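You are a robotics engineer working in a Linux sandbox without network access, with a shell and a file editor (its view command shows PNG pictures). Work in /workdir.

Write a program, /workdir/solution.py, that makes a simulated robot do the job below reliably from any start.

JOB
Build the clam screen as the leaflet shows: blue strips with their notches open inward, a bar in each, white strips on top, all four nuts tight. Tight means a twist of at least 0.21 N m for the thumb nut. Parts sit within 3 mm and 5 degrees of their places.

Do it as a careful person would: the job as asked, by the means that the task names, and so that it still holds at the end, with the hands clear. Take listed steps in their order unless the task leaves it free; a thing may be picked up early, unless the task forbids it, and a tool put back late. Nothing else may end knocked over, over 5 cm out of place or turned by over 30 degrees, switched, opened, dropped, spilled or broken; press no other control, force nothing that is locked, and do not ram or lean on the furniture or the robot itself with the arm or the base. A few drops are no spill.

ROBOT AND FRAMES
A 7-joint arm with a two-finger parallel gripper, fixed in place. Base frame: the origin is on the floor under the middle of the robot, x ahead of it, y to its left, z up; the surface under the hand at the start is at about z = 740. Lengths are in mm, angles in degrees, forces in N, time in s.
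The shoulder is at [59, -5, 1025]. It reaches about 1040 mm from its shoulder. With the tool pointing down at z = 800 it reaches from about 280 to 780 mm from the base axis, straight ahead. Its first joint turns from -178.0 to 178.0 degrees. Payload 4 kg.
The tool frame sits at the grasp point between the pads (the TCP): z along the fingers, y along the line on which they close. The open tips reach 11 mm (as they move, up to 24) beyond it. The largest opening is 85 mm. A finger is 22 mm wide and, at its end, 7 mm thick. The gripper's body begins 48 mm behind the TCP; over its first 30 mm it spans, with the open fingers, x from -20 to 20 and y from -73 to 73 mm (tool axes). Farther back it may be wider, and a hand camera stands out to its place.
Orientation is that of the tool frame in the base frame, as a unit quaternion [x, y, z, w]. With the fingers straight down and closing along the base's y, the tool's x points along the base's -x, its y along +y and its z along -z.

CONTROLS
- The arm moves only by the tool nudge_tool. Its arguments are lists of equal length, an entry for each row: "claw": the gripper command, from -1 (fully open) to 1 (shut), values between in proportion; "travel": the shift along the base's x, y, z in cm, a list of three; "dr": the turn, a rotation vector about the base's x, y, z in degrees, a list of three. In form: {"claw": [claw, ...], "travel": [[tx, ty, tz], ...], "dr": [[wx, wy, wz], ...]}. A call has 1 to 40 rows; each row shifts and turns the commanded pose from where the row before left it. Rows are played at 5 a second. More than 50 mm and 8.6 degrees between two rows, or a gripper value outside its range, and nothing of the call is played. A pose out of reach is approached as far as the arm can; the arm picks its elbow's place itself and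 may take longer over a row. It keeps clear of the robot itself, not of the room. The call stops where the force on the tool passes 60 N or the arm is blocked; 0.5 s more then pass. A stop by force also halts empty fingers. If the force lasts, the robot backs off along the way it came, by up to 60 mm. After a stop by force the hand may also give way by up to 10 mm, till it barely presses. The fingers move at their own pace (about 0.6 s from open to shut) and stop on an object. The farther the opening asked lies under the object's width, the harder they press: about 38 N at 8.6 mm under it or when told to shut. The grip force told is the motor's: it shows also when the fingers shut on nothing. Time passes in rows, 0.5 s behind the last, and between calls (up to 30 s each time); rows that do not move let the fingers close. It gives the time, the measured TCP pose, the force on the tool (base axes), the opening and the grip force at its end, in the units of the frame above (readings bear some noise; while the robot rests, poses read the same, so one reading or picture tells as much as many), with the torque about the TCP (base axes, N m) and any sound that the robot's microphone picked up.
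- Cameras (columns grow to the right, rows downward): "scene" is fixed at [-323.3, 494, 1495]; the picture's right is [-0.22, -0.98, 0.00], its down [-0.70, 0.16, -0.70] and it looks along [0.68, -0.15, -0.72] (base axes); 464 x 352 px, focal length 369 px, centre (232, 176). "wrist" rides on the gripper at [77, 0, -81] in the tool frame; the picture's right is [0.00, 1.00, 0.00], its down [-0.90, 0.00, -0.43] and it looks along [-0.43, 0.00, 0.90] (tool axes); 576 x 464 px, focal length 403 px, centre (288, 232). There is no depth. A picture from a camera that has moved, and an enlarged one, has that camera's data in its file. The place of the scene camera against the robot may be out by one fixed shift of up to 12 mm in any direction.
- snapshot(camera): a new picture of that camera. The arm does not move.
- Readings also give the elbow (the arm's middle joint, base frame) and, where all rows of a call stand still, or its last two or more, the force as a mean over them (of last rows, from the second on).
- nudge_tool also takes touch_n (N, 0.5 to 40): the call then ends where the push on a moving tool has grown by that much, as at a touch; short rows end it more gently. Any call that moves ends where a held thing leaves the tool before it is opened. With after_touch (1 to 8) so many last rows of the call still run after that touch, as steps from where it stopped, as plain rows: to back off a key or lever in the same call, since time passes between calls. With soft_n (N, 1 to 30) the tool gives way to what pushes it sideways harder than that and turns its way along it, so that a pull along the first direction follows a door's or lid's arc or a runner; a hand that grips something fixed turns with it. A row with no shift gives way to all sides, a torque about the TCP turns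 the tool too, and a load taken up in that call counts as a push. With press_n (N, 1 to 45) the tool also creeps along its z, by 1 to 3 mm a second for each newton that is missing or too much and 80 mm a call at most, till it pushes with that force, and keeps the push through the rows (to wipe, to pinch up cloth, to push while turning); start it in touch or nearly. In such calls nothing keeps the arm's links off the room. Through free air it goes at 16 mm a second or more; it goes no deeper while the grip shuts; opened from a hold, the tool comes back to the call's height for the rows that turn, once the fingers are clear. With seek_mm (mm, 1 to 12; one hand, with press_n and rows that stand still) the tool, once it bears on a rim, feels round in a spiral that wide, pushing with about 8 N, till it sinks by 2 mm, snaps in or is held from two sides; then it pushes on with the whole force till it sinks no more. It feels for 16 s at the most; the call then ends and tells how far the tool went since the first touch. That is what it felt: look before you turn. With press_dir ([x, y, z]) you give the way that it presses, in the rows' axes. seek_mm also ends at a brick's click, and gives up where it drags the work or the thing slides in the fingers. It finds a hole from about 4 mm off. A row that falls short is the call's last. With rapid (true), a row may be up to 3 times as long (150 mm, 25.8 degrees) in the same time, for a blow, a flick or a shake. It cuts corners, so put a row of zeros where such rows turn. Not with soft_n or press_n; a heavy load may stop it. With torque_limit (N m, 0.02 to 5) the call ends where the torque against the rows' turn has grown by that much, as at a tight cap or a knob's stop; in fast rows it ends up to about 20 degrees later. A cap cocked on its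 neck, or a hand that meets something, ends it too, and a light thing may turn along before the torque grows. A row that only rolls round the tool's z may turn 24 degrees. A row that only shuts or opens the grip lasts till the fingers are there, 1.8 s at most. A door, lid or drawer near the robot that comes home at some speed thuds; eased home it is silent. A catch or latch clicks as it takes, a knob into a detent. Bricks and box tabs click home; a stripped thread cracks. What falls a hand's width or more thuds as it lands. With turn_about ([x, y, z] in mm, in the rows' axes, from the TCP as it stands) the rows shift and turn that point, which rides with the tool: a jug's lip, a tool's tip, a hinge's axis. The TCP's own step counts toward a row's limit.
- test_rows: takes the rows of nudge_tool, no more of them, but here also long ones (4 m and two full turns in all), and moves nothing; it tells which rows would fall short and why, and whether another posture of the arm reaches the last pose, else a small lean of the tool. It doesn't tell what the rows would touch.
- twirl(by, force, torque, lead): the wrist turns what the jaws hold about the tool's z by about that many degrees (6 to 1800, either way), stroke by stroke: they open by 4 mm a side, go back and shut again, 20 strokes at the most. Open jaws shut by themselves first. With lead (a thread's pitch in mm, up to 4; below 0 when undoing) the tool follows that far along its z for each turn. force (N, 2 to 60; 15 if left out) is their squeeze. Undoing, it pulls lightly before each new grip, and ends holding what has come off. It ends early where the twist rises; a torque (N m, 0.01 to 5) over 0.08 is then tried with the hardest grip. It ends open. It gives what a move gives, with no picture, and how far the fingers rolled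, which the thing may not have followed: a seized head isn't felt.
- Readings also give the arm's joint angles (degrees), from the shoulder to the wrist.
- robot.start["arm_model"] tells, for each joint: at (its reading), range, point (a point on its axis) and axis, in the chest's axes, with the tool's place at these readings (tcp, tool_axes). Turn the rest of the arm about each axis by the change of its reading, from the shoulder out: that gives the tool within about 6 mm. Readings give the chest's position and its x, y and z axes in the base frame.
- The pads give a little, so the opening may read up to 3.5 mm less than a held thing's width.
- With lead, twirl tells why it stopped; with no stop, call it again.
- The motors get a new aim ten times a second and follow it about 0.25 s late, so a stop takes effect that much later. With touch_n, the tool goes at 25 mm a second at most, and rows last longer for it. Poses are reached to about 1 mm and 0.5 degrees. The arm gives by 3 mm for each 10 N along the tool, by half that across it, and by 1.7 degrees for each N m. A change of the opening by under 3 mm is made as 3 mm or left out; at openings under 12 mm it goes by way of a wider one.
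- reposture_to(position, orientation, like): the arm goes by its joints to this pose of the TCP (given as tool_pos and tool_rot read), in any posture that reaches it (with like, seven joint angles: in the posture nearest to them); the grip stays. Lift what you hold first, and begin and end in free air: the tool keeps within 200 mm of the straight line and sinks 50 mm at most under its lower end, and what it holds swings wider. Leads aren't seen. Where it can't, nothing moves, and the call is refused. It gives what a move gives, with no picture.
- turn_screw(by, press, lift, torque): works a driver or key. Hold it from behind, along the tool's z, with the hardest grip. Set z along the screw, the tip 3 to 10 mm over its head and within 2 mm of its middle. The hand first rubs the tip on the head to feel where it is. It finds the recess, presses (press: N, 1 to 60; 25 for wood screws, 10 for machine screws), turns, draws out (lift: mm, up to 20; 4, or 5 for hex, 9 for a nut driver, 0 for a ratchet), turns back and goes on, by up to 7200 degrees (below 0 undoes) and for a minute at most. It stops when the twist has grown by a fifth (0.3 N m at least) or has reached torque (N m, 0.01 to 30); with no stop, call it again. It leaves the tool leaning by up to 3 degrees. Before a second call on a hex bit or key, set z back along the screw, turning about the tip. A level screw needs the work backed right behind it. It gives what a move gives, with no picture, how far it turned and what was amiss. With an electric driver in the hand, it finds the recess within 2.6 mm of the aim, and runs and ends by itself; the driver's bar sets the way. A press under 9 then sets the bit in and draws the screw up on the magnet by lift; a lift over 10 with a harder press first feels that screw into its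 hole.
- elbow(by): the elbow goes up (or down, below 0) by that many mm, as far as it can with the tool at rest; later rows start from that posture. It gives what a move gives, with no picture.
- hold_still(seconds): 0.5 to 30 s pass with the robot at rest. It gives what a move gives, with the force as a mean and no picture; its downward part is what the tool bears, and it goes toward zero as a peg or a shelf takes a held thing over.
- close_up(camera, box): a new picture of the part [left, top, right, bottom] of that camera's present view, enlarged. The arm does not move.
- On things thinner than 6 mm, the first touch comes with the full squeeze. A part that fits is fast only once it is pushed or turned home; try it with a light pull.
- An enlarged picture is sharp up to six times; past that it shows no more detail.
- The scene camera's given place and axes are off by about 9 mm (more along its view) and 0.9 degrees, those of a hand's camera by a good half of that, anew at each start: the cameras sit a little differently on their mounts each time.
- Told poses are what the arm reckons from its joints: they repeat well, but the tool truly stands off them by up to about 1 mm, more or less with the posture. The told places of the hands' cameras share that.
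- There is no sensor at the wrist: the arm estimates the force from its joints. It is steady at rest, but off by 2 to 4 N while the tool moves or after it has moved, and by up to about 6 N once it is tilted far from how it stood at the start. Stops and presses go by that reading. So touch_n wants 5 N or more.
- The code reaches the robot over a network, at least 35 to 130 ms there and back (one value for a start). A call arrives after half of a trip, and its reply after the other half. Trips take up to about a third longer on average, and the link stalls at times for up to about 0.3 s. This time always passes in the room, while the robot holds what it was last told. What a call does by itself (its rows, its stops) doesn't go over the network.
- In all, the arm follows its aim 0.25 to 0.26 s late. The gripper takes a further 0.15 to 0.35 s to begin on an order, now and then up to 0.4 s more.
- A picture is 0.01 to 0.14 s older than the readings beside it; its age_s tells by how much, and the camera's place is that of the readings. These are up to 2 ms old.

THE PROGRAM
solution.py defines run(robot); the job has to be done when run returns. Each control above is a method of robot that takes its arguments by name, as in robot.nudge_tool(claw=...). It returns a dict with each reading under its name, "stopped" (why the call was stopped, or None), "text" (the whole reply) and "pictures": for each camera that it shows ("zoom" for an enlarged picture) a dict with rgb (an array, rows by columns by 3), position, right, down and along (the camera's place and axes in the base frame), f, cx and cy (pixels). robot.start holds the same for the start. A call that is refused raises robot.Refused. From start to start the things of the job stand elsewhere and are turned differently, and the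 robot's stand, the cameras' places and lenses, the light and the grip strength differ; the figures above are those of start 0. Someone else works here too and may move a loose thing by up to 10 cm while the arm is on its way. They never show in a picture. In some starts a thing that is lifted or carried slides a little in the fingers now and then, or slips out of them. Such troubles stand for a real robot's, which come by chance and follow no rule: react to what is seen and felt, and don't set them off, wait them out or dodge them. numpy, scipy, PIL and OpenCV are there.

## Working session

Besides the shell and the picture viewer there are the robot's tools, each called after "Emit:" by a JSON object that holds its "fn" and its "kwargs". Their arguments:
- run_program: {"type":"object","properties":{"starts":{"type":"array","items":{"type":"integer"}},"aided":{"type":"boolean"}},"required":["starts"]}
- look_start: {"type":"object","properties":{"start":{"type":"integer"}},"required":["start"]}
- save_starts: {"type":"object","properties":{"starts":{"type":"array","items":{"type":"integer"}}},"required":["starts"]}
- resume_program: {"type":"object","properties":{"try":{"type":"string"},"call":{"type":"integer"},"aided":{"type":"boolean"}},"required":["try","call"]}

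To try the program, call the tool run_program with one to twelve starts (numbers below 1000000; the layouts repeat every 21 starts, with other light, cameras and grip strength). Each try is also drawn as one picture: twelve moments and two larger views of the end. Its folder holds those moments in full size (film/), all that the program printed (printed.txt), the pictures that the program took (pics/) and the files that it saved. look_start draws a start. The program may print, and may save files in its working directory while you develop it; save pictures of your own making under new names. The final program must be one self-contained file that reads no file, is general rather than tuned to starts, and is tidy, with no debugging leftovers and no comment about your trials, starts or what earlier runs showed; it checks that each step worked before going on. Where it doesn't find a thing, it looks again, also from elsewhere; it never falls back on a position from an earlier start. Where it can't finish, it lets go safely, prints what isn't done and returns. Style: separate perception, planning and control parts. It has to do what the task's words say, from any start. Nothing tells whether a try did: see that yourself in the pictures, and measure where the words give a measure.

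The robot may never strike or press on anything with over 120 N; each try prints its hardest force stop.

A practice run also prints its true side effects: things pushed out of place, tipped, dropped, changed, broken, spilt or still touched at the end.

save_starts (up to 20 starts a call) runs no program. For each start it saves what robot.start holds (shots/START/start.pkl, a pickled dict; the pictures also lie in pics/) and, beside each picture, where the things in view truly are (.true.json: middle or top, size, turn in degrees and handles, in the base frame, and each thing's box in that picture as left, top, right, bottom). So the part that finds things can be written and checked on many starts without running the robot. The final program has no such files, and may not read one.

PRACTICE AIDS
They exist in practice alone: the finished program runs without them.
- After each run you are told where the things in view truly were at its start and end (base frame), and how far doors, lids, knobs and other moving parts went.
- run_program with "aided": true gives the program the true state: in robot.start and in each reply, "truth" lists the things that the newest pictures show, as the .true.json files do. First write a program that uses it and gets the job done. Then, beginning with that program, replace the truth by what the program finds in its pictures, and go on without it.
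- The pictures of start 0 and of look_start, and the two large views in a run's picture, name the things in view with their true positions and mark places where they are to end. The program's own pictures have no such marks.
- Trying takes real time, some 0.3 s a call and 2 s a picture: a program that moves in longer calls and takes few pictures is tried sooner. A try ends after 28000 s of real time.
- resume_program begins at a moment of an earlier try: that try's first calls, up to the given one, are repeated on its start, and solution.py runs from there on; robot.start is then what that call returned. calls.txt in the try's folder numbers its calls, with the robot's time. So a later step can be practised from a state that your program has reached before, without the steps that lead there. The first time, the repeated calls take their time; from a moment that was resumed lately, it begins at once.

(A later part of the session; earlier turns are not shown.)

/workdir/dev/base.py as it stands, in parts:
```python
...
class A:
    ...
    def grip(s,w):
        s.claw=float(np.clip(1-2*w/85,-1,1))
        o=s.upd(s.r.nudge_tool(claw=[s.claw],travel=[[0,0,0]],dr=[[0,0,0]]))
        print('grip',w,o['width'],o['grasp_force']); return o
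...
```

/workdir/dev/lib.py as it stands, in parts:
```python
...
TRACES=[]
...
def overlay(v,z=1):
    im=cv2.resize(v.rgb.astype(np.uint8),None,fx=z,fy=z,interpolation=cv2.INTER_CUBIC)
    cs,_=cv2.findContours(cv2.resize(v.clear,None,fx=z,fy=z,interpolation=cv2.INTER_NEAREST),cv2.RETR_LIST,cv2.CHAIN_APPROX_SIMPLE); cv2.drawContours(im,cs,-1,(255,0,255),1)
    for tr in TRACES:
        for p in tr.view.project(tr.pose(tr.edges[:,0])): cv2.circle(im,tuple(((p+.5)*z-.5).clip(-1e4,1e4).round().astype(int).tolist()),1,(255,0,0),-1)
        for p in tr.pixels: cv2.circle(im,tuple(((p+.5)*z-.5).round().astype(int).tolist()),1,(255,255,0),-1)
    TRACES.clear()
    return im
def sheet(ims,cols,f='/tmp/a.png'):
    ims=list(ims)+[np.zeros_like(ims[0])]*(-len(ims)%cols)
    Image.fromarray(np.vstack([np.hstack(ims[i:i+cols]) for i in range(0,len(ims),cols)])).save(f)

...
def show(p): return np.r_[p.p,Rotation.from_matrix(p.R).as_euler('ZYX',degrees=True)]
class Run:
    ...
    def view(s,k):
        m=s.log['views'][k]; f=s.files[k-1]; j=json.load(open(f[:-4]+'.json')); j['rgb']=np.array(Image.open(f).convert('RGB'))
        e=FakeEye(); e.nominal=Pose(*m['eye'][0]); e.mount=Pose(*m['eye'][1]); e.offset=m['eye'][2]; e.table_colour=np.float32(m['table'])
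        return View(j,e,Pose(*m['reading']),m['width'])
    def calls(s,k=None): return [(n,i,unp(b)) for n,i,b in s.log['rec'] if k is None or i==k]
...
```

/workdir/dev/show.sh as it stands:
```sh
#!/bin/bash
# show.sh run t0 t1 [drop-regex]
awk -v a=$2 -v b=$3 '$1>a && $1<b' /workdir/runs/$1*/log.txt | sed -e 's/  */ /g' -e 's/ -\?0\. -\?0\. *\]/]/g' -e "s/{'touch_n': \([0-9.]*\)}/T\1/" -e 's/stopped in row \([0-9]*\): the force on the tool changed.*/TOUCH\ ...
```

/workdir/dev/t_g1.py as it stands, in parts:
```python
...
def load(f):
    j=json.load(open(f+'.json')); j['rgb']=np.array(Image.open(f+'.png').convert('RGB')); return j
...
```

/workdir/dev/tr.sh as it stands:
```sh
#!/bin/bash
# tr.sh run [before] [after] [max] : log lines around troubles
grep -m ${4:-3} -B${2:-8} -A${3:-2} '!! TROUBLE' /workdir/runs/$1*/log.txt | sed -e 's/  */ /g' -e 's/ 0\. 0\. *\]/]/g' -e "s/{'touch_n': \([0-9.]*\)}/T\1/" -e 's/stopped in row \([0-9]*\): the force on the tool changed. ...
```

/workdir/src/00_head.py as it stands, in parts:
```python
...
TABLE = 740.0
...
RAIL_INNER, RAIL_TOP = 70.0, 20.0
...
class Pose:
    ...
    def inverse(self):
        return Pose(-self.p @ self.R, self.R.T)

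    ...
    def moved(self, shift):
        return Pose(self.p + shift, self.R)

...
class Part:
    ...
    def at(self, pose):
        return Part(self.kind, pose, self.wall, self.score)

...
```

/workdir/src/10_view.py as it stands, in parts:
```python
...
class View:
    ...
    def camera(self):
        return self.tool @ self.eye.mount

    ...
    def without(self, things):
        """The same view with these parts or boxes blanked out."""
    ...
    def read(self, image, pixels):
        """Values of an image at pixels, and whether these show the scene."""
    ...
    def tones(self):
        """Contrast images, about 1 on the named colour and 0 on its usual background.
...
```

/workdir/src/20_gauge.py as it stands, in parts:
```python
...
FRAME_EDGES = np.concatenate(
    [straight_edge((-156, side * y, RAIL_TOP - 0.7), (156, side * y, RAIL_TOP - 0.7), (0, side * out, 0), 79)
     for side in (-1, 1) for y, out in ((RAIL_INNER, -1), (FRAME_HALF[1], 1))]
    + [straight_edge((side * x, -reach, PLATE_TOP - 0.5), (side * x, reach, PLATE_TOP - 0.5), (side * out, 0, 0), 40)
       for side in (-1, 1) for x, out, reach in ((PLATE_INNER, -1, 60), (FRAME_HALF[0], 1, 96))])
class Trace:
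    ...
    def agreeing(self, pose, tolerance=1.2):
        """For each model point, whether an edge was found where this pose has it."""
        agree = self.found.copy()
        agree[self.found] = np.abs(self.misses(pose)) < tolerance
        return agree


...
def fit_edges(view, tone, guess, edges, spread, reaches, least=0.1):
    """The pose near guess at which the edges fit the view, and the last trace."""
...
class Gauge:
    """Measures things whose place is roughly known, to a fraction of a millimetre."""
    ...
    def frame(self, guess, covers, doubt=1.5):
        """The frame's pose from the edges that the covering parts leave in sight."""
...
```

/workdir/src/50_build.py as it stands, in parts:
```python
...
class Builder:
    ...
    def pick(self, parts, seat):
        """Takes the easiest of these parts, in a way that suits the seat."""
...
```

Emit:
{"fn": "run_program", "kwargs": {"starts": [7018,7003,7009,7010,7011,7012,7013,7019,7020,6010]}}

```text
start 7018: the program ran to its end; ended at 1537 s after 491 calls; force stops 0; side effects: none; picture: runs/054_start7018/film.png
truly, at the start (base frame, mm): screen frame middle [452.0, 437.0, 769.0], turned -45.0 degrees; steel bar middle [199.0, 780.0, 750.0], turned -62.0 degrees; steel bar middle [210.0, 752.0, 750.0], turned -62.0 degrees; steel bar middle [226.0, 727.0, 750.0], turned -62.0 degrees; steel bar middle [243.0, 702.0, 750.0], turned -62.0 degrees; steel bar middle [258.0, 676.0, 750.0], turned -62.0 degrees; steel bar middle [270.0, 648.0, 750.0], turned -62.0 degrees; steel bar middle [281.0, 620.0, 750.0], turned -62.0 degrees; steel bar middle [297.0, 595.0, 750.0], turned -62.0 degrees; notched strip middle [639.0, 258.0, 748.0], turned 49.0 degrees; clamp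 strip middle [701.0, 172.0, 745.0], turned 46.0 degrees; notched strip middle [662.0, 194.0, 748.0], turned 44.0 degrees; clamp strip middle [763.0, 101.0, 745.0], turned 52.0 degrees; thumb nut middle [290.0, 353.0, 748.0], turned -142.0 degrees; thumb nut middle [205.0, 468.0, 748.0], turned 107.0 degrees; thumb nut middle [435.0, 202.0, 748.0], turned 89.0 degrees
truly, at the end (base frame, mm): screen frame middle [451.0, 439.0, 769.0], turned -46.0 degrees; steel bar middle [376.0, 517.0, 770.0], turned 134.0 degrees; steel bar middle [398.0, 495.0, 770.0], turned -46.0 degrees; steel bar middle [418.0, 472.0, 770.0], turned 134.0 degrees; steel bar middle [440.0, 450.0, 770.0], turned 134.0 degrees; steel bar middle [461.0, 428.0, 770.0], turned -46.0 degrees; steel bar middle [483.0, 405.0, 770.0], turned 134.0 degrees; steel bar middle [527.0, 362.0, 770.0], turned -46.0 degrees; steel bar middle [505.0, 384.0, 770.0], turned -46.0 degrees; notched strip middle [390.0, 379.0, 768.0], turned 134.0 degrees; clamp strip middle [512.0, 498.0, 780.0], turned 134.0 degrees; notched strip middle [513.0, 498.0, 768.0], turned -46.0 degrees; clamp strip middle [390.0, 379.0, 780.0], turned -46.0 degrees; thumb nut middle [612.0, 396.0, 794.0], turned 180.0 degrees; thumb nut middle [490.0, 277.0, 794.0], turned 67.0 degrees; thumb nut middle [290.0, 481.0, 794.0], turned 121.0 degrees
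Trying again with 7 parts to go: the bar didn't drop into its notches.
Trying again with 7 parts to go: the bar didn't drop into its notches.
Trying again with 4 parts to go: no nut where it should be.
troubles: 3

start 7003: the program ran to its end; ended at 1674 s after 610 calls; force stops 0; side effects: none; picture: runs/054_start7003/film.png
truly, at the start (base frame, mm): screen frame middle [389.0, 370.0, 769.0], turned -47.0 degrees; steel bar middle [83.0, 682.0, 750.0], turned -23.0 degrees; steel bar middle [109.0, 668.0, 750.0], turned -23.0 degrees; steel bar middle [137.0, 657.0, 750.0], turned -23.0 degrees; steel bar middle [166.0, 648.0, 750.0], turned -23.0 degrees; steel bar middle [194.0, 637.0, 750.0], turned -23.0 degrees; steel bar middle [220.0, 622.0, 750.0], turned -23.0 degrees; steel bar middle [247.0, 608.0, 750.0], turned -23.0 degrees; steel bar middle [275.0, 597.0, 750.0], turned -23.0 degrees; notched strip middle [499.0, 195.0, 748.0], turned 47.0 degrees; clamp strip middle [572.0, 97.0, 745.0], turned 38.0 degrees; notched strip middle [509.0, 133.0, 748.0], turned 47.0 degrees; clamp strip middle [725.0, 31.0, 745.0], turned 57.0 degrees; thumb nut middle [212.0, 329.0, 748.0], turned -146.0 degrees; thumb nut middle [151.0, 440.0, 748.0], turned 177.0 degrees; thumb nut middle [349.0, 206.0, 748.0], turned 77.0 degrees
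truly, at the end (base frame, mm): screen frame middle [391.0, 369.0, 769.0], turned -46.0 degrees; steel bar middle [315.0, 447.0, 770.0], turned -46.0 degrees; steel bar middle [337.0, 424.0, 770.0], turned -45.0 degrees; steel bar middle [380.0, 380.0, 770.0], turned -45.0 degrees; steel bar middle [401.0, 358.0, 770.0], turned -45.0 degrees; steel bar middle [423.0, 335.0, 770.0], turned -45.0 degrees; steel bar middle [445.0, 313.0, 770.0], turned -46.0 degrees; steel bar middle [358.0, 402.0, 770.0], turned -45.0 degrees; steel bar middle [466.0, 291.0, 770.0], turned -45.0 degrees; notched strip middle [330.0, 309.0, 768.0], turned 134.0 degrees; clamp strip middle [330.0, 311.0, 780.0], turned 134.0 degrees; notched strip middle [452.0, 429.0, 768.0], turned -46.0 degrees; clamp strip middle [452.0, 429.0, 780.0], turned -46.0 degrees; thumb nut middle [551.0, 325.0, 794.0], turned -177.0 degrees; thumb nut middle [230.0, 413.0, 794.0], turned 147.0 degrees; thumb nut middle [429.0, 207.0, 794.0], turned 77.0 degrees
Trying again with 5 parts to go: the frame is not where it was.
Trying again with 2 parts to go: no nut where it should be.
Trying again with 2 parts to go: the frame is not where it was.
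Trying again with 2 parts to go: the frame is not where it was.
Trying again with 2 parts to go: the frame is not where it was.
Trying again with 2 parts to go: the frame is not where it was.
Trying again with 2 parts to go: the frame is not where it was.
Trying again with 2 parts to go: the frame is not where it was.
Trying again with 2 parts to go: the frame is not where it was.
troubles: 9

start 7009: the program ran to its end; ended at 1460 s after 449 calls; force stops 0; side effects: none; picture: runs/054_start7009/film.png
truly, at the start (base frame, mm): screen frame middle [380.0, 414.0, 769.0], turned -44.0 degrees; steel bar middle [62.0, 738.0, 750.0], turned -50.0 degrees; steel bar middle [79.0, 713.0, 750.0], turned -50.0 degrees; steel bar middle [100.0, 691.0, 750.0], turned -50.0 degrees; steel bar middle [122.0, 670.0, 750.0], turned -50.0 degrees; steel bar middle [142.0, 648.0, 750.0], turned -50.0 degrees; steel bar middle [159.0, 623.0, 750.0], turned -50.0 degrees; steel bar middle [176.0, 599.0, 750.0], turned -50.0 degrees; steel bar middle [197.0, 577.0, 750.0], turned -50.0 degrees; notched strip middle [475.0, 223.0, 748.0], turned 46.0 degrees; clamp strip middle [617.0, 207.0, 745.0], turned 44.0 degrees; notched strip middle [536.0, 189.0, 748.0], turned 44.0 degrees; clamp strip middle [651.0, 48.0, 745.0], turned 75.0 degrees; thumb nut middle [192.0, 361.0, 748.0], turned -97.0 degrees; thumb nut middle [243.0, 298.0, 748.0], turned -42.0 degrees; thumb nut middle [41.0, 442.0, 748.0], turned -120.0 degrees
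truly, at the end (base frame, mm): screen frame middle [379.0, 414.0, 769.0], turned -44.0 degrees; steel bar middle [301.0, 490.0, 770.0], turned 135.0 degrees; steel bar middle [323.0, 469.0, 770.0], turned 135.0 degrees; steel bar middle [345.0, 447.0, 770.0], turned 135.0 degrees; steel bar middle [367.0, 425.0, 770.0], turned -45.0 degrees; steel bar middle [412.0, 382.0, 770.0], turned -45.0 degrees; steel bar middle [390.0, 403.0, 770.0], turned -45.0 degrees; steel bar middle [434.0, 361.0, 770.0], turned -45.0 degrees; steel bar middle [457.0, 339.0, 770.0], turned -45.0 degrees; notched strip middle [439.0, 475.0, 768.0], turned -44.0 degrees; clamp strip middle [319.0, 354.0, 780.0], turned 136.0 degrees; notched strip middle [319.0, 354.0, 768.0], turned 136.0 degrees; clamp strip middle [439.0, 475.0, 780.0], turned 136.0 degrees; thumb nut middle [422.0, 254.0, 794.0], turned -81.0 degrees; thumb nut middle [218.0, 454.0, 794.0], turned -149.0 degrees; thumb nut middle [337.0, 575.0, 794.0], turned -129.0 degrees
Trying again with 5 parts to go: no white strip where it should be.
troubles: 1

start 7010: the program ran to its end; ended at 1414 s after 460 calls; force stops 0; side effects: none; picture: runs/054_start7010/film.png
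truly, at the start (base frame, mm): screen frame middle [540.0, 456.0, 769.0], turned -33.0 degrees; steel bar middle [193.0, 728.0, 750.0], turned -33.0 degrees; steel bar middle [216.0, 709.0, 750.0], turned -33.0 degrees; steel bar middle [242.0, 693.0, 750.0], turned -33.0 degrees; steel bar middle [269.0, 680.0, 750.0], turned -33.0 degrees; steel bar middle [295.0, 664.0, 750.0], turned -33.0 degrees; steel bar middle [318.0, 645.0, 750.0], turned -33.0 degrees; steel bar middle [342.0, 626.0, 750.0], turned -33.0 degrees; steel bar middle [368.0, 611.0, 750.0], turned -33.0 degrees; notched strip middle [640.0, 249.0, 748.0], turned 47.0 degrees; clamp strip middle [745.0, 181.0, 745.0], turned 45.0 degrees; notched strip middle [696.0, 217.0, 748.0], turned 51.0 degrees; clamp strip middle [805.0, 57.0, 745.0], turned -163.0 degrees; thumb nut middle [249.0, 511.0, 748.0], turned 52.0 degrees; thumb nut middle [333.0, 371.0, 748.0], turned 9.0 degrees; thumb nut middle [189.0, 533.0, 748.0], turned 21.0 degrees
truly, at the end (base frame, mm): screen frame middle [503.0, 413.0, 769.0], turned -49.0 degrees; steel bar middle [452.0, 472.0, 770.0], turned -49.0 degrees; steel bar middle [433.0, 496.0, 770.0], turned -49.0 degrees; steel bar middle [473.0, 448.0, 770.0], turned -49.0 degrees; steel bar middle [493.0, 425.0, 770.0], turned -49.0 degrees; steel bar middle [573.0, 331.0, 770.0], turned -49.0 degrees; steel bar middle [553.0, 354.0, 770.0], turned -49.0 degrees; steel bar middle [533.0, 378.0, 770.0], turned -49.0 degrees; steel bar middle [513.0, 401.0, 770.0], turned -49.0 degrees; notched strip middle [567.0, 469.0, 768.0], turned -49.0 degrees; clamp strip middle [439.0, 357.0, 780.0], turned -49.0 degrees; notched strip middle [438.0, 357.0, 768.0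], turned 131.0 degrees; clamp strip middle [568.0, 469.0, 780.0], turned -49.0 degrees; thumb nut middle [345.0, 465.0, 794.0], turned 44.0 degrees; thumb nut middle [532.0, 249.0, 794.0], turned -31.0 degrees; thumb nut middle [661.0, 360.0, 794.0], turned -55.0 degrees
Trying again with 16 parts to go: no blue strip where it should be.
Trying again with 3 parts to go: the arm fell short of its goal.
troubles: 2

start 7011: the program ran to its end; ended at 1443 s after 473 calls; force stops 0; side effects: none; picture: runs/054_start7011/film.png
truly, at the start (base frame, mm): screen frame middle [492.0, 95.0, 769.0], turned -94.0 degrees; steel bar middle [654.0, 516.0, 750.0], turned -103.0 degrees; steel bar middle [645.0, 487.0, 750.0], turned -103.0 degrees; steel bar middle [639.0, 457.0, 750.0], turned -103.0 degrees; steel bar middle [636.0, 427.0, 750.0], turned -103.0 degrees; steel bar middle [631.0, 398.0, 750.0], turned -103.0 degrees; steel bar middle [621.0, 369.0, 750.0], turned -103.0 degrees; steel bar middle [612.0, 340.0, 750.0], turned -103.0 degrees; steel bar middle [607.0, 311.0, 750.0], turned -103.0 degrees; notched strip middle [471.0, -124.0, 748.0], turned 2.0 degrees; clamp strip middle [585.0, -276.0, 745.0], turned -6.0 degrees; notched strip middle [554.0, -176.0, 748.0], turned 2.0 degrees; clamp strip middle [653.0, -390.0, 745.0], turned -158.0 degrees; thumb nut middle [454.0, 345.0, 748.0], turned -13.0 degrees; thumb nut middle [337.0, 101.0, 748.0], turned -58.0 degrees; thumb nut middle [313.0, 157.0, 748.0], turned -127.0 degrees
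truly, at the end (base frame, mm): screen frame middle [491.0, 95.0, 769.0], turned -94.0 degrees; steel bar middle [498.0, 204.0, 770.0], turned 86.0 degrees; steel bar middle [496.0, 173.0, 770.0], turned 86.0 degrees; steel bar middle [493.0, 142.0, 770.0], turned 86.0 degrees; steel bar middle [491.0, 111.0, 770.0], turned 85.0 degrees; steel bar middle [489.0, 80.0, 770.0], turned 86.0 degrees; steel bar middle [486.0, 18.0, 770.0], turned -94.0 degrees; steel bar middle [488.0, 49.0, 770.0], turned -94.0 degrees; steel bar middle [484.0, -13.0, 770.0], turned -94.0 degrees; notched strip middle [405.0, 102.0, 768.0], turned 86.0 degrees; clamp strip middle [405.0, 102.0, 780.0], turned 86.0 degrees; notched strip middle [576.0, 89.0, 768.0], turned -94.0 degrees; clamp strip middle [576.0, 90.0, 780.0], turned 86.0 degrees; thumb nut middle [416.0, 244.0, 794.0], turned -35.0 degrees; thumb nut middle [396.0, -41.0, 794.0], turned -111.0 degrees; thumb nut middle [565.0, -54.0, 794.0], turned -180.0 degrees
Trying again with 7 parts to go: the bar didn't drop into its notches.
Trying again with 7 parts to go: the bar didn't drop into its notches.
troubles: 2

start 7012: the program ran to its end; ended at 1391 s after 464 calls; force stops 0; side effects: none; picture: runs/054_start7012/film.png
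truly, at the start (base frame, mm): screen frame middle [374.0, 489.0, 769.0], turned -135.0 degrees; steel bar middle [94.0, 765.0, 750.0], turned -34.0 degrees; steel bar middle [118.0, 746.0, 750.0], turned -34.0 degrees; steel bar middle [143.0, 730.0, 750.0], turned -34.0 degrees; steel bar middle [170.0, 716.0, 750.0], turned -34.0 degrees; steel bar middle [195.0, 699.0, 750.0], turned -34.0 degrees; steel bar middle [218.0, 680.0, 750.0], turned -34.0 degrees; steel bar middle [241.0, 661.0, 750.0], turned -34.0 degrees; steel bar middle [267.0, 645.0, 750.0], turned -34.0 degrees; notched strip middle [547.0, 215.0, 748.0], turned 45.0 degrees; clamp strip middle [628.0, 156.0, 745.0], turned 40.0 degrees; notched strip middle [591.0, 194.0, 748.0], turned 44.0 degrees; clamp strip middle [763.0, 93.0, 745.0], turned 11.0 degrees; thumb nut middle [493.0, 312.0, 748.0], turned 141.0 degrees; thumb nut middle [309.0, 231.0, 748.0], turned 70.0 degrees; thumb nut middle [435.0, 182.0, 748.0], turned 75.0 degrees
truly, at the end (base frame, mm): screen frame middle [350.0, 468.0, 769.0], turned -126.0 degrees; steel bar middle [414.0, 556.0, 770.0], turned -126.0 degrees; steel bar middle [396.0, 531.0, 770.0], turned 54.0 degrees; steel bar middle [378.0, 506.0, 770.0], turned 54.0 degrees; steel bar middle [359.0, 481.0, 770.0], turned 54.0 degrees; steel bar middle [341.0, 456.0, 770.0], turned 54.0 degrees; steel bar middle [323.0, 431.0, 770.0], turned 54.0 degrees; steel bar middle [304.0, 406.0, 770.0], turned 54.0 degrees; steel bar middle [286.0, 381.0, 770.0], turned 54.0 degrees; notched strip middle [281.0, 518.0, 768.0], turned 54.0 degrees; clamp strip middle [282.0, 518.0, 780.0], turned 54.0 degrees; notched strip middle [420.0, 418.0, 768.0],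 turned -126.0 degrees; clamp strip middle [419.0, 418.0, 780.0], turned 54.0 degrees; thumb nut middle [366.0, 634.0, 794.0], turned 149.0 degrees; thumb nut middle [503.0, 533.0, 794.0], turned 160.0 degrees; thumb nut middle [334.0, 302.0, 794.0], turned 85.0 degrees
Trying again with 16 parts to go: the part slipped out of the fingers.
troubles: 1

start 7013: the program ran to its end; ended at 1495 s after 504 calls; force stops 0; side effects: none; picture: runs/054_start7013/film.png
truly, at the start (base frame, mm): screen frame middle [455.0, 373.0, 769.0], turned 149.0 degrees; steel bar middle [41.0, 615.0, 750.0], turned -55.0 degrees; steel bar middle [56.0, 589.0, 750.0], turned -55.0 degrees; steel bar middle [75.0, 565.0, 750.0], turned -55.0 degrees; steel bar middle [95.0, 542.0, 750.0], turned -55.0 degrees; steel bar middle [113.0, 518.0, 750.0], turned -55.0 degrees; steel bar middle [128.0, 492.0, 750.0], turned -55.0 degrees; steel bar middle [143.0, 466.0, 750.0], turned -55.0 degrees; steel bar middle [161.0, 442.0, 750.0], turned -55.0 degrees; notched strip middle [572.0, 182.0, 748.0], turned 44.0 degrees; clamp strip middle [620.0, 38.0, 745.0], turned 49.0 degrees; notched strip middle [568.0, 91.0, 748.0], turned 48.0 degrees; clamp strip middle [771.0, 54.0, 745.0], turned 34.0 degrees; thumb nut middle [294.0, 213.0, 748.0], turned -139.0 degrees; thumb nut middle [313.0, 272.0, 748.0], turned -41.0 degrees; thumb nut middle [404.0, 146.0, 748.0], turned 62.0 degrees
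truly, at the end (base frame, mm): screen frame middle [455.0, 373.0, 769.0], turned 150.0 degrees; steel bar middle [362.0, 427.0, 770.0], turned -30.0 degrees; steel bar middle [388.0, 412.0, 770.0], turned -30.0 degrees; steel bar middle [441.0, 380.0, 770.0], turned -30.0 degrees; steel bar middle [415.0, 396.0, 770.0], turned -30.0 degrees; steel bar middle [467.0, 364.0, 770.0], turned -30.0 degrees; steel bar middle [495.0, 349.0, 770.0], turned -30.0 degrees; steel bar middle [522.0, 333.0, 770.0], turned -30.0 degrees; steel bar middle [548.0, 318.0, 770.0], turned -30.0 degrees; notched strip middle [498.0, 447.0, 768.0], turned -30.0 degrees; clamp strip middle [411.0, 299.0, 780.0], turned -30.0 degrees; notched strip middle [412.0, 298.0, 768.0], turned 150.0 degrees; clamp strip middle [496.0, 446.0, 780.0], turned 150.0 degrees; thumb nut middle [621.0, 375.0, 794.0], turned -95.0 degrees; thumb nut middle [536.0, 227.0, 794.0], turned 42.0 degrees; thumb nut middle [288.0, 371.0, 794.0], turned 124.0 degrees
Trying again with 16 parts to go: no blue strip where it should be.
Trying again with 6 parts to go: the part slipped out of the fingers.
Trying again with 5 parts to go: the strip didn't pass over both studs.
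troubles: 3

start 7019: the program ran to its end; ended at 1477 s after 438 calls; force stops 0; side effects: none; picture: runs/054_start7019/film.png
truly, at the start (base frame, mm): screen frame middle [421.0, 483.0, 769.0], turned -36.0 degrees; steel bar middle [37.0, 735.0, 750.0], turned -16.0 degrees; steel bar middle [65.0, 724.0, 750.0], turned -16.0 degrees; steel bar middle [94.0, 717.0, 750.0], turned -16.0 degrees; steel bar middle [124.0, 712.0, 750.0], turned -16.0 degrees; steel bar middle [153.0, 704.0, 750.0], turned -16.0 degrees; steel bar middle [181.0, 693.0, 750.0], turned -16.0 degrees; steel bar middle [209.0, 682.0, 750.0], turned -16.0 degrees; steel bar middle [239.0, 676.0, 750.0], turned -16.0 degrees; notched strip middle [527.0, 264.0, 748.0], turned 46.0 degrees; clamp strip middle [594.0, 177.0, 745.0], turned 44.0 degrees; notched strip middle [541.0, 204.0, 748.0], turned 43.0 degrees; clamp strip middle [660.0, 57.0, 745.0], turned -116.0 degrees; thumb nut middle [351.0, 260.0, 748.0], turned 152.0 degrees; thumb nut middle [251.0, 303.0, 748.0], turned 0.0 degrees; thumb nut middle [340.0, 334.0, 748.0], turned -124.0 degrees
truly, at the end (base frame, mm): screen frame middle [422.0, 481.0, 769.0], turned -36.0 degrees; steel bar middle [360.0, 526.0, 770.0], turned -36.0 degrees; steel bar middle [334.0, 543.0, 770.0], turned -36.0 degrees; steel bar middle [384.0, 508.0, 770.0], turned -36.0 degrees; steel bar middle [409.0, 489.0, 770.0], turned -36.0 degrees; steel bar middle [434.0, 471.0, 770.0], turned -36.0 degrees; steel bar middle [485.0, 435.0, 770.0], turned -36.0 degrees; steel bar middle [460.0, 453.0, 770.0], turned -36.0 degrees; steel bar middle [511.0, 418.0, 770.0], turned -36.0 degrees; clamp strip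 middle [372.0, 412.0, 780.0], turned -36.0 degrees; notched strip middle [472.0, 550.0, 768.0], turned -36.0 degrees; clamp strip middle [471.0, 550.0, 780.0], turned -36.0 degrees; thumb nut middle [588.0, 466.0, 794.0], turned 37.0 degrees; thumb nut middle [488.0, 328.0, 794.0], turned -60.0 degrees; thumb nut middle [256.0, 496.0, 794.0], turned -144.0 degrees; thumb nut middle [356.0, 633.0, 794.0], turned -78.0 degrees
troubles: 0

start 7020: the program ran to its end; ended at 1517 s after 487 calls; force stops 0; side effects: none; picture: runs/054_start7020/film.png
truly, at the start (base frame, mm): screen frame middle [613.0, 460.0, 769.0], turned -60.0 degrees; steel bar middle [198.0, 666.0, 750.0], turned -28.0 degrees; steel bar middle [223.0, 650.0, 750.0], turned -28.0 degrees; steel bar middle [251.0, 637.0, 750.0], turned -28.0 degrees; steel bar middle [279.0, 626.0, 750.0], turned -28.0 degrees; steel bar middle [306.0, 613.0, 750.0], turned -28.0 degrees; steel bar middle [331.0, 597.0, 750.0], turned -28.0 degrees; steel bar middle [356.0, 581.0, 750.0], turned -28.0 degrees; steel bar middle [384.0, 568.0, 750.0], turned -28.0 degrees; notched strip middle [727.0, 266.0, 748.0], turned 46.0 degrees; clamp strip middle [874.0, 230.0, 745.0], turned 45.0 degrees; notched strip middle [837.0, 259.0, 748.0], turned -135.0 degrees; clamp strip middle [899.0, 156.0, 745.0], turned 41.0 degrees; thumb nut middle [482.0, 321.0, 748.0], turned -93.0 degrees; thumb nut middle [558.0, 264.0, 748.0], turned -56.0 degrees; thumb nut middle [556.0, 184.0, 748.0], turned 130.0 degrees
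truly, at the end (base frame, mm): screen frame middle [526.0, 358.0, 769.0], turned -46.0 degrees; steel bar middle [450.0, 436.0, 770.0], turned -46.0 degrees; steel bar middle [559.0, 325.0, 770.0], turned -46.0 degrees; steel bar middle [536.0, 346.0, 770.0], turned -46.0 degrees; steel bar middle [580.0, 303.0, 770.0], turned -46.0 degrees; steel bar middle [515.0, 369.0, 770.0], turned -46.0 degrees; steel bar middle [472.0, 414.0, 770.0], turned -46.0 degrees; steel bar middle [493.0, 391.0, 770.0], turned -46.0 degrees; steel bar middle [601.0, 280.0, 770.0], turned -46.0 degrees; notched strip middle [464.0, 298.0, 768.0], turned 134.0 degrees; clamp strip middle [466.0, 298.0, 780.0], turned 134.0 degrees; notched strip middle [587.0, 418.0, 768.0], turned -46.0 degrees; clamp strip middle [586.0, 417.0, 780.0], turned -46.0 degrees; thumb nut middle [686.0, 315.0, 794.0], turned -73.0 degrees; thumb nut middle [565.0, 196.0, 794.0], turned 109.0 degrees; thumb nut middle [365.0, 401.0, 794.0], turned 12.0 degrees
Trying again with 16 parts to go: no nut where it should be.
troubles: 1

start 6010: the program ran to its end; ended at 1448 s after 454 calls; force stops 0; side effects: none; picture: runs/054_start6010/film.png
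truly, at the start (base frame, mm): screen frame middle [452.0, 437.0, 769.0], turned -45.0 degrees; steel bar middle [199.0, 780.0, 750.0], turned -62.0 degrees; steel bar middle [210.0, 752.0, 750.0], turned -62.0 degrees; steel bar middle [226.0, 727.0, 750.0], turned -62.0 degrees; steel bar middle [243.0, 702.0, 750.0], turned -62.0 degrees; steel bar middle [258.0, 676.0, 750.0], turned -62.0 degrees; steel bar middle [270.0, 648.0, 750.0], turned -62.0 degrees; steel bar middle [281.0, 620.0, 750.0], turned -62.0 degrees; steel bar middle [297.0, 595.0, 750.0], turned -62.0 degrees; notched strip middle [639.0, 258.0, 748.0], turned 49.0 degrees; clamp strip middle [701.0, 172.0, 745.0], turned 46.0 degrees; notched strip middle [662.0, 194.0, 748.0], turned 44.0 degrees; clamp strip middle [763.0, 101.0, 745.0], turned 52.0 degrees; thumb nut middle [290.0, 353.0, 748.0], turned -142.0 degrees; thumb nut middle [205.0, 468.0, 748.0], turned 107.0 degrees; thumb nut middle [435.0, 202.0, 748.0], turned 89.0 degrees
truly, at the end (base frame, mm): screen frame middle [452.0, 435.0, 769.0], turned -46.0 degrees; steel bar middle [378.0, 514.0, 770.0], turned 134.0 degrees; steel bar middle [399.0, 492.0, 770.0], turned -46.0 degrees; steel bar middle [419.0, 468.0, 770.0], turned 134.0 degrees; steel bar middle [441.0, 446.0, 770.0], turned 134.0 degrees; steel bar middle [462.0, 424.0, 770.0], turned -46.0 degrees; steel bar middle [484.0, 401.0, 770.0], turned 134.0 degrees; steel bar middle [527.0, 357.0, 770.0], turned -47.0 degrees; steel bar middle [506.0, 380.0, 770.0], turned -46.0 degrees; notched strip middle [390.0, 376.0, 768.0], turned 134.0 degrees; clamp strip middle [514.0, 494.0, 780.0], turned 134.0 degrees; notched strip middle [514.0, 494.0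, 768.0], turned -46.0 degrees; clamp strip middle [391.0, 377.0, 780.0], turned -46.0 degrees; thumb nut middle [490.0, 273.0, 794.0], turned -179.0 degrees; thumb nut middle [292.0, 479.0, 794.0], turned 114.0 degrees; thumb nut middle [414.0, 597.0, 794.0], turned -55.0 degrees
Trying again with 15 parts to go: no blue strip where it should be.
Trying again with 7 parts to go: the bar didn't drop into its notches.
troubles: 2
```

```bash
cd /workdir; grep -n "TROUBLE" runs/054_start7003/log.txt | cut -c1-120; for r in 7018 7011 6010; do echo == $r; W=170 bash dev/tr.sh 054_start$r 20 0 1 | grep -v "> hover\|> seat_bar\|gauge_held"; done
```

```text
594:  552.3 c332    !! TROUBLE frame pic78 the frame is not where it was
759: 1066.8 c421      !! TROUBLE part pic95 no nut where it should be
786: 1087.6 c436    !! TROUBLE frame pic99 the frame is not where it was
836: 1132.0 c470    !! TROUBLE frame pic108 the frame is not where it was
848: 1138.5 c476    !! TROUBLE frame pic110 the frame is not where it was
860: 1145.2 c482    !! TROUBLE frame pic112 the frame is not where it was
910: 1192.9 c516    !! TROUBLE frame pic121 the frame is not where it was
922: 1198.5 c522    !! TROUBLE frame pic123 the frame is not where it was
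934: 1204.5 c528    !! TROUBLE frame pic125 the frame is not where it was
== 7018
 458.0 c263 . nudge 1 [185.9, 765.4, 769.1] F [0.2, 0.6, -0.9] w 10.1 q [68, 75, -45, 39, 46, 60, 111] 
 459.6 c264 . nudge 5 [186.1, 765.1, 792.9] F [0.3, 0.6, -3.3] w 10.1 q [68, 74, -46, 38, 46, 62, 112] 
 459.6 c264 > line_up 
 465.8 c266 . nudge 27 [407.0, 545.8, 831.2] F [1.3, -0.2, -0.7] w 10.1 q [50, 66, -26, 38, 22, 86, -22] 
 465.8 c267 = part pic62 [394.63 533.03 809.7 44.61 0.27 -0.29]
 465.8 c267 grip [17.96 0.14 21.3 ] [-0.47 -7. -0. ]
 465.8 c267 = frame pic62 [450.77 438.06 740. 133.87]
 467.6 c268 . nudge 5 [388.5, 528.6, 800.2] F [1.4, 0.0, -2.6] w 10.1 q [48, 64, -26, 51, 22, 76, -24] 
 469.2 c269 . nudge 5 [388.1, 529.0, 800.2] F [2.4, -0.5, -1.6] w 10.1 q [47, 64, -28, 51, 24, 76, -25] 
 470.9 c270 . nudge 5 [388.3, 528.6, 800.2] F [0.9, 0.5, -1.9] w 10.1 q [47, 64, -28, 51, 23, 76, -26] 
 472.5 c271 . nudge 5 [388.2, 528.7, 800.3] F [0.9, -0.5, -2.5] w 10.1 q [47, 64, -28, 51, 23, 76, -25] 
 474.1 c272 . nudge 5 [388.4, 528.7, 800.5] F [1.5, -0.4, -2.4] w 10.1 q [47, 64, -28, 51, 23, 76, -25] 
 474.1 c272 = underside pic62 39.17
 476.1 c273 . nudge 6 T8.0 [388.8, 528.6, 790.2] F [1.4, -1.5, -0.2] w 10.1 q [48, 65, -27, 51, 23, 76, -25] TOUCH6
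 476.1 c273 = underside pic62 28.90
 480.1 c274 . nudge 17 {'press_n': 8, 'press_dir': [0, 0, -1]} [389.5, 529.7, 789.9] F [2.1, -1.1, 6.5] w 10.1 q [48, 65, -27, 51, 23, 75, -25] 
 480.1 c274 = underside pic62 28.57
 480.1 c274 !! TROUBLE seat_bar pic62 the bar didn't drop into its notches
== 7011
 403.4 c255 > close_on pick[17.9 4.82 24. ][ -0. -7. -15.] o24 
 410.6 c257 . nudge 31 [631.3, 516.8, 794.9] F [-0.1, -0.8, 0.2] w 23.7 q [31, 71, -36, 41, 36, 59, 112] 
 410.6 c258 = part pic59 [653.59 514.97 745. 166.8 0. -0. ]
 412.5 c259 . nudge 6 T8.0 [635.4, 514.9, 768.8] F [-0.3, 0.0, 0.9] w 23.7 q [30, 73, -36, 41, 36, 57, 112] 
 413.7 c260 . nudge 1 [635.4, 514.9, 768.9] F [-0.3, 0.1, 0.9] w 9.9 q [30, 73, -36, 41, 36, 57, 112] 
 415.2 c261 . nudge 5 [635.9, 514.4, 793.0] F [0.9, -0.1, -0.8] w 9.9 q [30, 71, -36, 40, 36, 59, 112] 
 415.2 c261 > line_up 
 421.4 c263 . nudge 28 [540.9, 201.8, 831.1] F [0.7, -1.0, -1.0] w 9.9 q [19, 46, -4, 80, 0, 61, -25] 
 421.4 c264 = part pic60 [524.37 202.67 809.69 -4.14 0.08 -0. ]
 421.4 c264 grip [16.53 0.45 21.6 ] [ 0.08 -7. 0. ]
 421.4 c264 = frame pic60 [490.54 96.76 740. 85.93]
 423.0 c265 . nudge 5 [515.0, 204.3, 801.0] F [-0.1, -0.9, -2.2] w 9.9 q [20, 46, -4, 87, 0, 54, -26] 
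 423.0 c265 = underside pic60 39.40
 424.9 c266 . nudge 6 T8.0 [515.0, 203.7, 789.8] F [-0.2, -0.8, 0.0] w 9.9 q [20, 47, -4, 87, 0, 52, -26] TOUCH6
 424.9 c266 = underside pic60 28.20
 428.8 c267 . nudge 17 {'press_n': 8, 'press_dir': [0, 0, -1]} [516.7, 203.6, 789.7] F [0.8, -2.0, 5.9] w 9.9 q [20, 47, -4, 87, 0, 53, -26] 
 428.8 c267 = underside pic60 28.13
 428.8 c267 !! TROUBLE seat_bar pic60 the bar didn't drop into its notches
== 6010
 147.8 c82 . nudge 11 [477.8, 291.7, 844.3] F [-1.8, -0.9, 0.4] w 0.0 q [46, 40, 18, 90, -14, 52, -69] 
 151.2 c83 . nudge 13 T14 [478.0, 290.4, 799.4] F [-1.4, 1.1, 3.3] w 0.0 q [45, 44, 16, 93, -16, 46, -67] TOUCH13
 151.2 c83 = touch_top pic23 1.20
 157.5 c85 . nudge 28 [308.5, 465.0, 844.9] F [-0.4, -2.0, 0.1] w 0.0 q [45, 45, -30, 85, 25, 57, 53] 
 161.0 c86 . nudge 13 T14 [308.5, 465.0, 798.9] F [0.3, -1.2, 3.5] w 0.0 q [46, 49, -28, 87, 27, 51, 52] TOUCH13
 161.0 c86 = touch_top pic23 0.70
 161.0 c86 > fit 0
 161.0 c86 > fetch blue[ 0. -85. 20. 0.]w-1 
 161.0 c86 > find blue[ 0. -85. 20. 0.]w-1 
 161.0 c86 = grasp pic23 [blue[664.32 194.45 740. 43.62]w0,pick[67.7 0. 24.8][-0. 7. 0.] o40]
 161.0 c86 > look_for blue[664.32 194.45 740. 43.62]w0 
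 165.3 c88 . nudge 18 [685.2, 142.6, 954.0] F [-1.1, 0.2, 2.0] w 84.9 q [-2, 59, -33, 35, 13, 93, 98] 
 165.3 c89 = notching pic24 4.70
 165.3 c89 = notching pic24 0.19
 165.3 c89 = wall_side pic24 1
 165.3 c89 = grasp pic24 [blue[663.3 192.82 740. 43.5]w1,pick[67.7 0. 24.8][-0. 7. 0.] o40]
 165.3 c89 > pick [blue[663.3 192.82 740. 43.5]w1] blue[ 0. -85. 20. 0.]w-1 
 165.3 c89 = grasp pic24 [blue[663.3 192.82 740. 43.5]w1,pick[67.7 0. 24.8][-0. 7. 0.] o40]
 165.3 c89 > close_on pick[67.7 0. 24.8][-0. 7. 0.] o40 
 169.6 c91 . nudge 14 [711.0, 238.1, 791.1] F [0.4, -0.1, 0.2] w 40.5 q [14, 62, -12, 52, 9, 60, 20] 
 169.6 c92 !! TROUBLE part pic25 no blue strip where it should be
```

```bash
cd /workdir; cat > dev/t_barfail.py <<'EOF'
import glob,re,sys,numpy as np,collections
rows=[]
for d in sorted(sum((glob.glob(f'/workdir/runs/{a}*/log.txt') for a in sys.argv[1:]),[])):
    L=open(d).read().split('\n'); pick=None; grip=None
    for i,l in enumerate(L):
        if '> close_on' in l: pick=re.findall(r'\[([^\]]*)\]',l); pq=[x for x in L[i:i+8] if 'touch_n' in x]
        if '  grip ' in l: grip=re.findall(r'\[([^\]]*)\]',l)
        if '> seat_bar' in l:
            seg=[]
            for m in L[i+1:i+25]:
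                if 'let_go' in m or 'TROUBLE' in m: break
                seg.append(m)
            us=[float(m.split()[-1]) for m in seg if 'underside' in m]
            if len(us)<3: continue
            a=[float(x) for x in pick[1].split()]
            rows.append((d.split('/')[-2],round(a[1]),round(a[2]),us[1],us[-1],any('press_n' in m for m in seg),grip[0],l.split()[0]))
by=collections.defaultdict(list)
for r in rows: by[(abs(r[1]),abs(r[2]))].append(r)
for k in sorted(by): u=np.array([r[4] for r in by[k]]); print(k,len(u),'mean',u.mean().round(2),'sd',u.std().round(2),'max',u.max(),'sway',sum(r[5] for r in by[k]),'fail',(u>28).sum())
by=collections.defaultdict(list)
for r in rows: by[(r[1],r[2])].append(r[4])
print({k:(len(v),round(np.mean(v),1).item()) for k,v in sorted(by.items())})
for r in rows:
    if r[4]>27.6: print(r)
EOF
python3 dev/t_barfail.py 050 052 054; W=150 bash dev/show.sh 054_start7003 1060 1100 "nudge"
```

```text
(0, 0) 127 mean 25.32 sd 0.45 max 26.6 sway 0 fail 0
(0, 8) 5 mean 25.46 sd 0.64 max 26.34 sway 0 fail 0
(0, 15) 4 mean 26.46 sd 0.14 max 26.59 sway 0 fail 0
(7, 0) 59 mean 25.35 sd 0.47 max 26.54 sway 0 fail 0
(7, 8) 12 mean 25.98 sd 0.72 max 27.49 sway 2 fail 0
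(7, 15) 10 mean 27.88 sd 0.43 max 28.57 sway 10 fail 5
(14, 0) 19 mean 25.33 sd 0.42 max 26.68 sway 0 fail 0
(14, 8) 1 mean 27.3 sd 0.0 max 27.3 sway 1 fail 0
{(-14, -8): (1, 27.3), (-14, 0): (4, 25.8), (-7, -15): (7, 28.0), (-7, -8): (5, 26.3), (-7, 0): (11, 25.3), (0, -15): (2, 26.6), (0, -8): (3, 25.9), (0, 0): (127, 25.3), (0, 8): (2, 24.7), (0, 15): (2, 26.3), (7, 0): (48, 25.4), (7, 8): (7, 25.7), (7, 15): (3, 27.5), (14, 0): (15, 25.2)}
('054_start6010', -7, -15, 28.35, 28.11, True, '18.18  0.6  21.6 ', '447.5')
('054_start6010', -7, -15, 27.93, 27.87, True, '18.22  0.22 21.6 ', '463.9')
('054_start7011', -7, -15, 28.2, 28.13, True, '16.53  0.45 21.6 ', '421.4')
('054_start7011', -7, -15, 28.0, 28.13, True, '16.6   0.51 21.6 ', '434.4')
('054_start7018', 7, 15, 28.18, 27.62, True, '15.14 -0.38 21.9 ', '429.6')
('054_start7018', -7, -15, 28.9, 28.57, True, '17.96  0.14 21.3 ', '465.8')
('054_start7018', -7, -15, 28.45, 28.35, True, '18.   -0.14 21.3 ', '486.1')
 1062.0 > close_on pick[ 1.98 0. 26.35][-0. -7. 0.] o44 
 1066.8 !! TROUBLE part pic95 no nut where it should be
 1070.3 = frame pic96 [390.8 373.03 740. 135.2]
 1070.3 > fetch nut[-143. 85. 51.5 0.]w0 
 1074.6 > close_on pick[ 1.98 0. 26.35][-0. -7. 0.] o44 
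 1080.3 = part pic98 [339.16 144.48 740. 30.]
 1085.5 > line_up 
 1087.6 = part pic99 [393.67 200.58 809.04 15.06 0.02 -0.23]
 1087.6 grip [ 1.95 0.94 25.7 ] [-0. -7. -0.]
 1087.6 !! TROUBLE frame pic99 the frame is not where it was
 1090.1 = frame pic100 [391. 371.59 740. 135.26]
 1090.1 > set_down [391. 371.59 740. 135.26] 
 1090.1 = free_spot pic100 [350. 170. 740. 30.]
 1097.4 > retrieve 
```

```bash
cd /workdir; cat > /tmp/v.py <<'EOF'
exec(open('/workdir/dev/lib.py').read())
R=Run('054_start7003'); ims=[]
for k in (78,99,110,125):
    for n,i,(a,kw) in R.calls(k):
        if n=='frame':
            v=R.view(k)
            try: print(show(Gauge(v).frame(*a,**kw)))
            except Trouble as e: print(k,e)
            tr=TRACES[0]; ag=tr.agreeing(tr.pose); ends=tr.in_sight&(FRAME_EDGES[:,1,0]!=0)
            print(tr.in_sight.sum(),tr.found.sum(),ag.sum(),'ends',ends.sum(),tr.found[ends].sum(),ag[ends].sum(),show(a[0].inverse@tr.pose),v.table_colour)
            ims.append(overlay(tr.view,1))
sheet(ims,2)
EOF
python3 /tmp/v.py
```

```text
78 the frame is not where it was
79 24 16 ends 51 6 6 [-2.39 -0.74  0.   -0.25 -0.    0.  ] [ 95. 146. 114.]
99 the frame is not where it was
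31 13 13 ends 13 13 13 [-0.24 -0.   -0.   -0.04 -0.   -0.  ] [ 92. 149. 115.]
110 the frame is not where it was
31 13 13 ends 13 13 13 [ 0.3  -0.   -0.   -0.05 -0.   -0.  ] [ 87. 142. 109.]
125 the frame is not where it was
32 14 14 ends 14 14 14 [ 0.06 -0.   -0.   -0.04 -0.   -0.  ] [ 91. 147. 114.]
```

View /tmp/a.png

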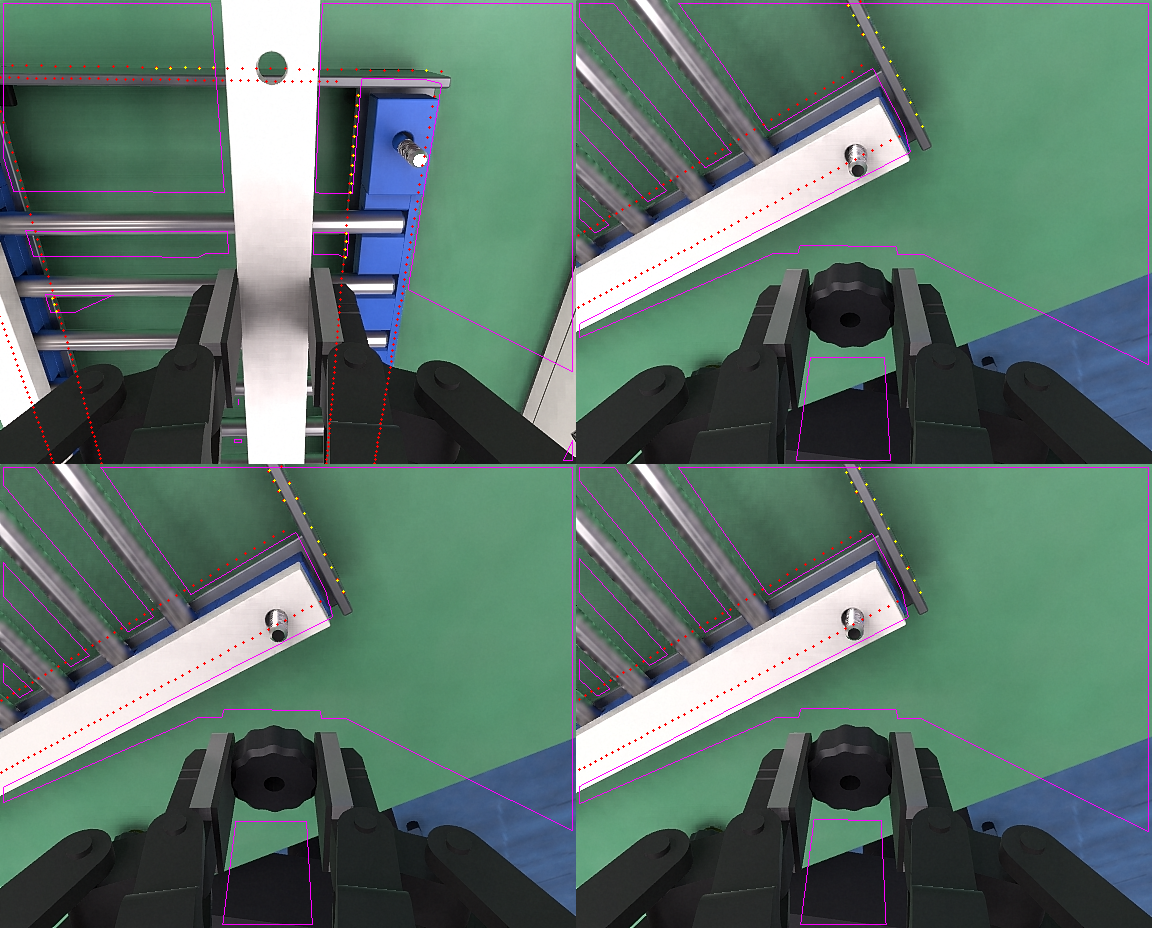

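```bash
cd /workdir; cat > dev/t_frame2.py <<'EOF'
exec(open('/workdir/dev/lib.py').read())
cv2.setNumThreads(1)
def one(v,guess,covers,doubt,shift):
    view=v.without([p.at(p.pose.moved(shift*guess.R[:,1])) for p in covers])
    reach=doubt*3*view.focal/(view.camera.p[2]-TABLE-RAIL_TOP); F=1e-3
    pose,tr=fit_edges(view,v.tones['steel'],guess,FRAME_EDGES,(doubt,doubt,F,F,F,doubt/5),(reach+2,reach/2+2,2))
    ag=tr.agreeing(pose); e=FRAME_EDGES[:,1,0]!=0
    return pose,(ag[e].sum(),tr.in_sight[e].sum(),ag[~e].sum(),tr.in_sight[~e].sum())
out=[]
for d in sorted(sum((glob.glob(f'/workdir/runs/{a}*/log.pkl') for a in sys.argv[2:]),[])):
    R=Run(d.split('/')[-2])
    for n,i,(a,k) in R.calls():
        if n!='frame': continue
        v=R.view(i); g=a[0]; doubt=a[2] if len(a)>2 else 1.5
        rs=[one(v,g,a[1],doubt,s) for s in (0,-2,2)]
        out.append((d.split('/')[-2],i,len(a[1]),doubt,show(g),[(show(g.inverse@p)[[0,1,3]],np.array(c)) for p,c in rs]))
pickle.dump(out,open(sys.argv[1],'wb'))
EOF
(python3 dev/t_frame2.py /tmp/f52.pkl 052 & python3 dev/t_frame2.py /tmp/f54.pkl 054; wait); cat > /tmp/an.py <<'EOF'
import pickle,numpy as np
np.set_printoptions(suppress=True,precision=1,linewidth=200)
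O=pickle.load(open('/tmp/f52.pkl','rb'))+pickle.load(open('/tmp/f54.pkl','rb')); print(len(O))
n=0
for d,i,nc,doubt,g,rs in O:
    c=rs[0][1]; weak=c[2]<0.5*c[3]
    b=max(rs,key=lambda r:r[1][0]+r[1][2])
    if weak or abs(b[0][1]-rs[0][0][1])>0.7:
        n+=1
        if n<60: print(d[-4:],i,nc,doubt,'W' if weak else ' ',*[f'{p}{c}' for p,c in rs])
print(n, 'no rails in sight', sum(r[5][0][1][3]<4 for r in O))
EOF
python3 /tmp/an.py
```

```text
667
6018 84 13 1.5 W [-0.1  1.9  0.3][21 21  8 18] [-0.1 -0.   0.3][20 20  0  1] [-0.3  2.5  0.1][21 21 18 18]
6026 70 12 1.5   [-0.   1.3  0. ][49 51 16 29] [-0.   0.5  0. ][51 53 19 20] [-0.   1.3  0. ][50 52 16 29]
7003 99 15 1.5 W [-0.3 -0.  -0.2][13 13  0 18] [-0.3 -0.  -0.2][13 13  0 18] [-0.4  0.6 -0.2][15 15  0  1]
7003 108 15 1.5 W [ 0.7 -0.  -0.2][14 14  0 18] [ 0.7 -0.  -0.2][14 14  0 15] [ 0.7 -0.  -0.2][17 17  0  0]
7003 110 15 1.5 W [ 0.2 -0.  -0.1][13 13  0 18] [ 0.2 -0.  -0.1][13 13  0 12] [ 0.1  4.3 -0.2][15 15  4  4]
7003 112 15 1.5 W [-0.4 -0.  -0.2][13 13  0 17] [-0.4 -0.  -0.2][13 13  0 16] [-0.4  4.4 -0.1][15 15  2  2]
7003 121 15 1.5 W [ 0.9 -0.  -0.1][14 14  0 19] [ 0.9 -0.  -0.1][14 14  0 14] [ 0.8  4.4 -0.2][15 15  1  1]
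7003 123 15 1.5 W [ 0.5 -0.  -0.3][14 14  0 19] [ 0.5 -0.  -0.3][14 14  0 14] [ 0.7  3.9 -0.1][15 15 14 14]
7003 125 15 1.5 W [-0.  -0.  -0.1][14 14  0 18] [-0.  -0.  -0.1][14 14  0 16] [-0.   4.  -0.1][15 15 18 18]
7003 134 15 1.5   [ 0.7 -0.  -0.3][15 15  0  0] [ 0.7 -0.  -0.3][14 14  0  9] [ 0.8  3.3 -0.2][15 15 19 19]
10 no rails in sight 2
```

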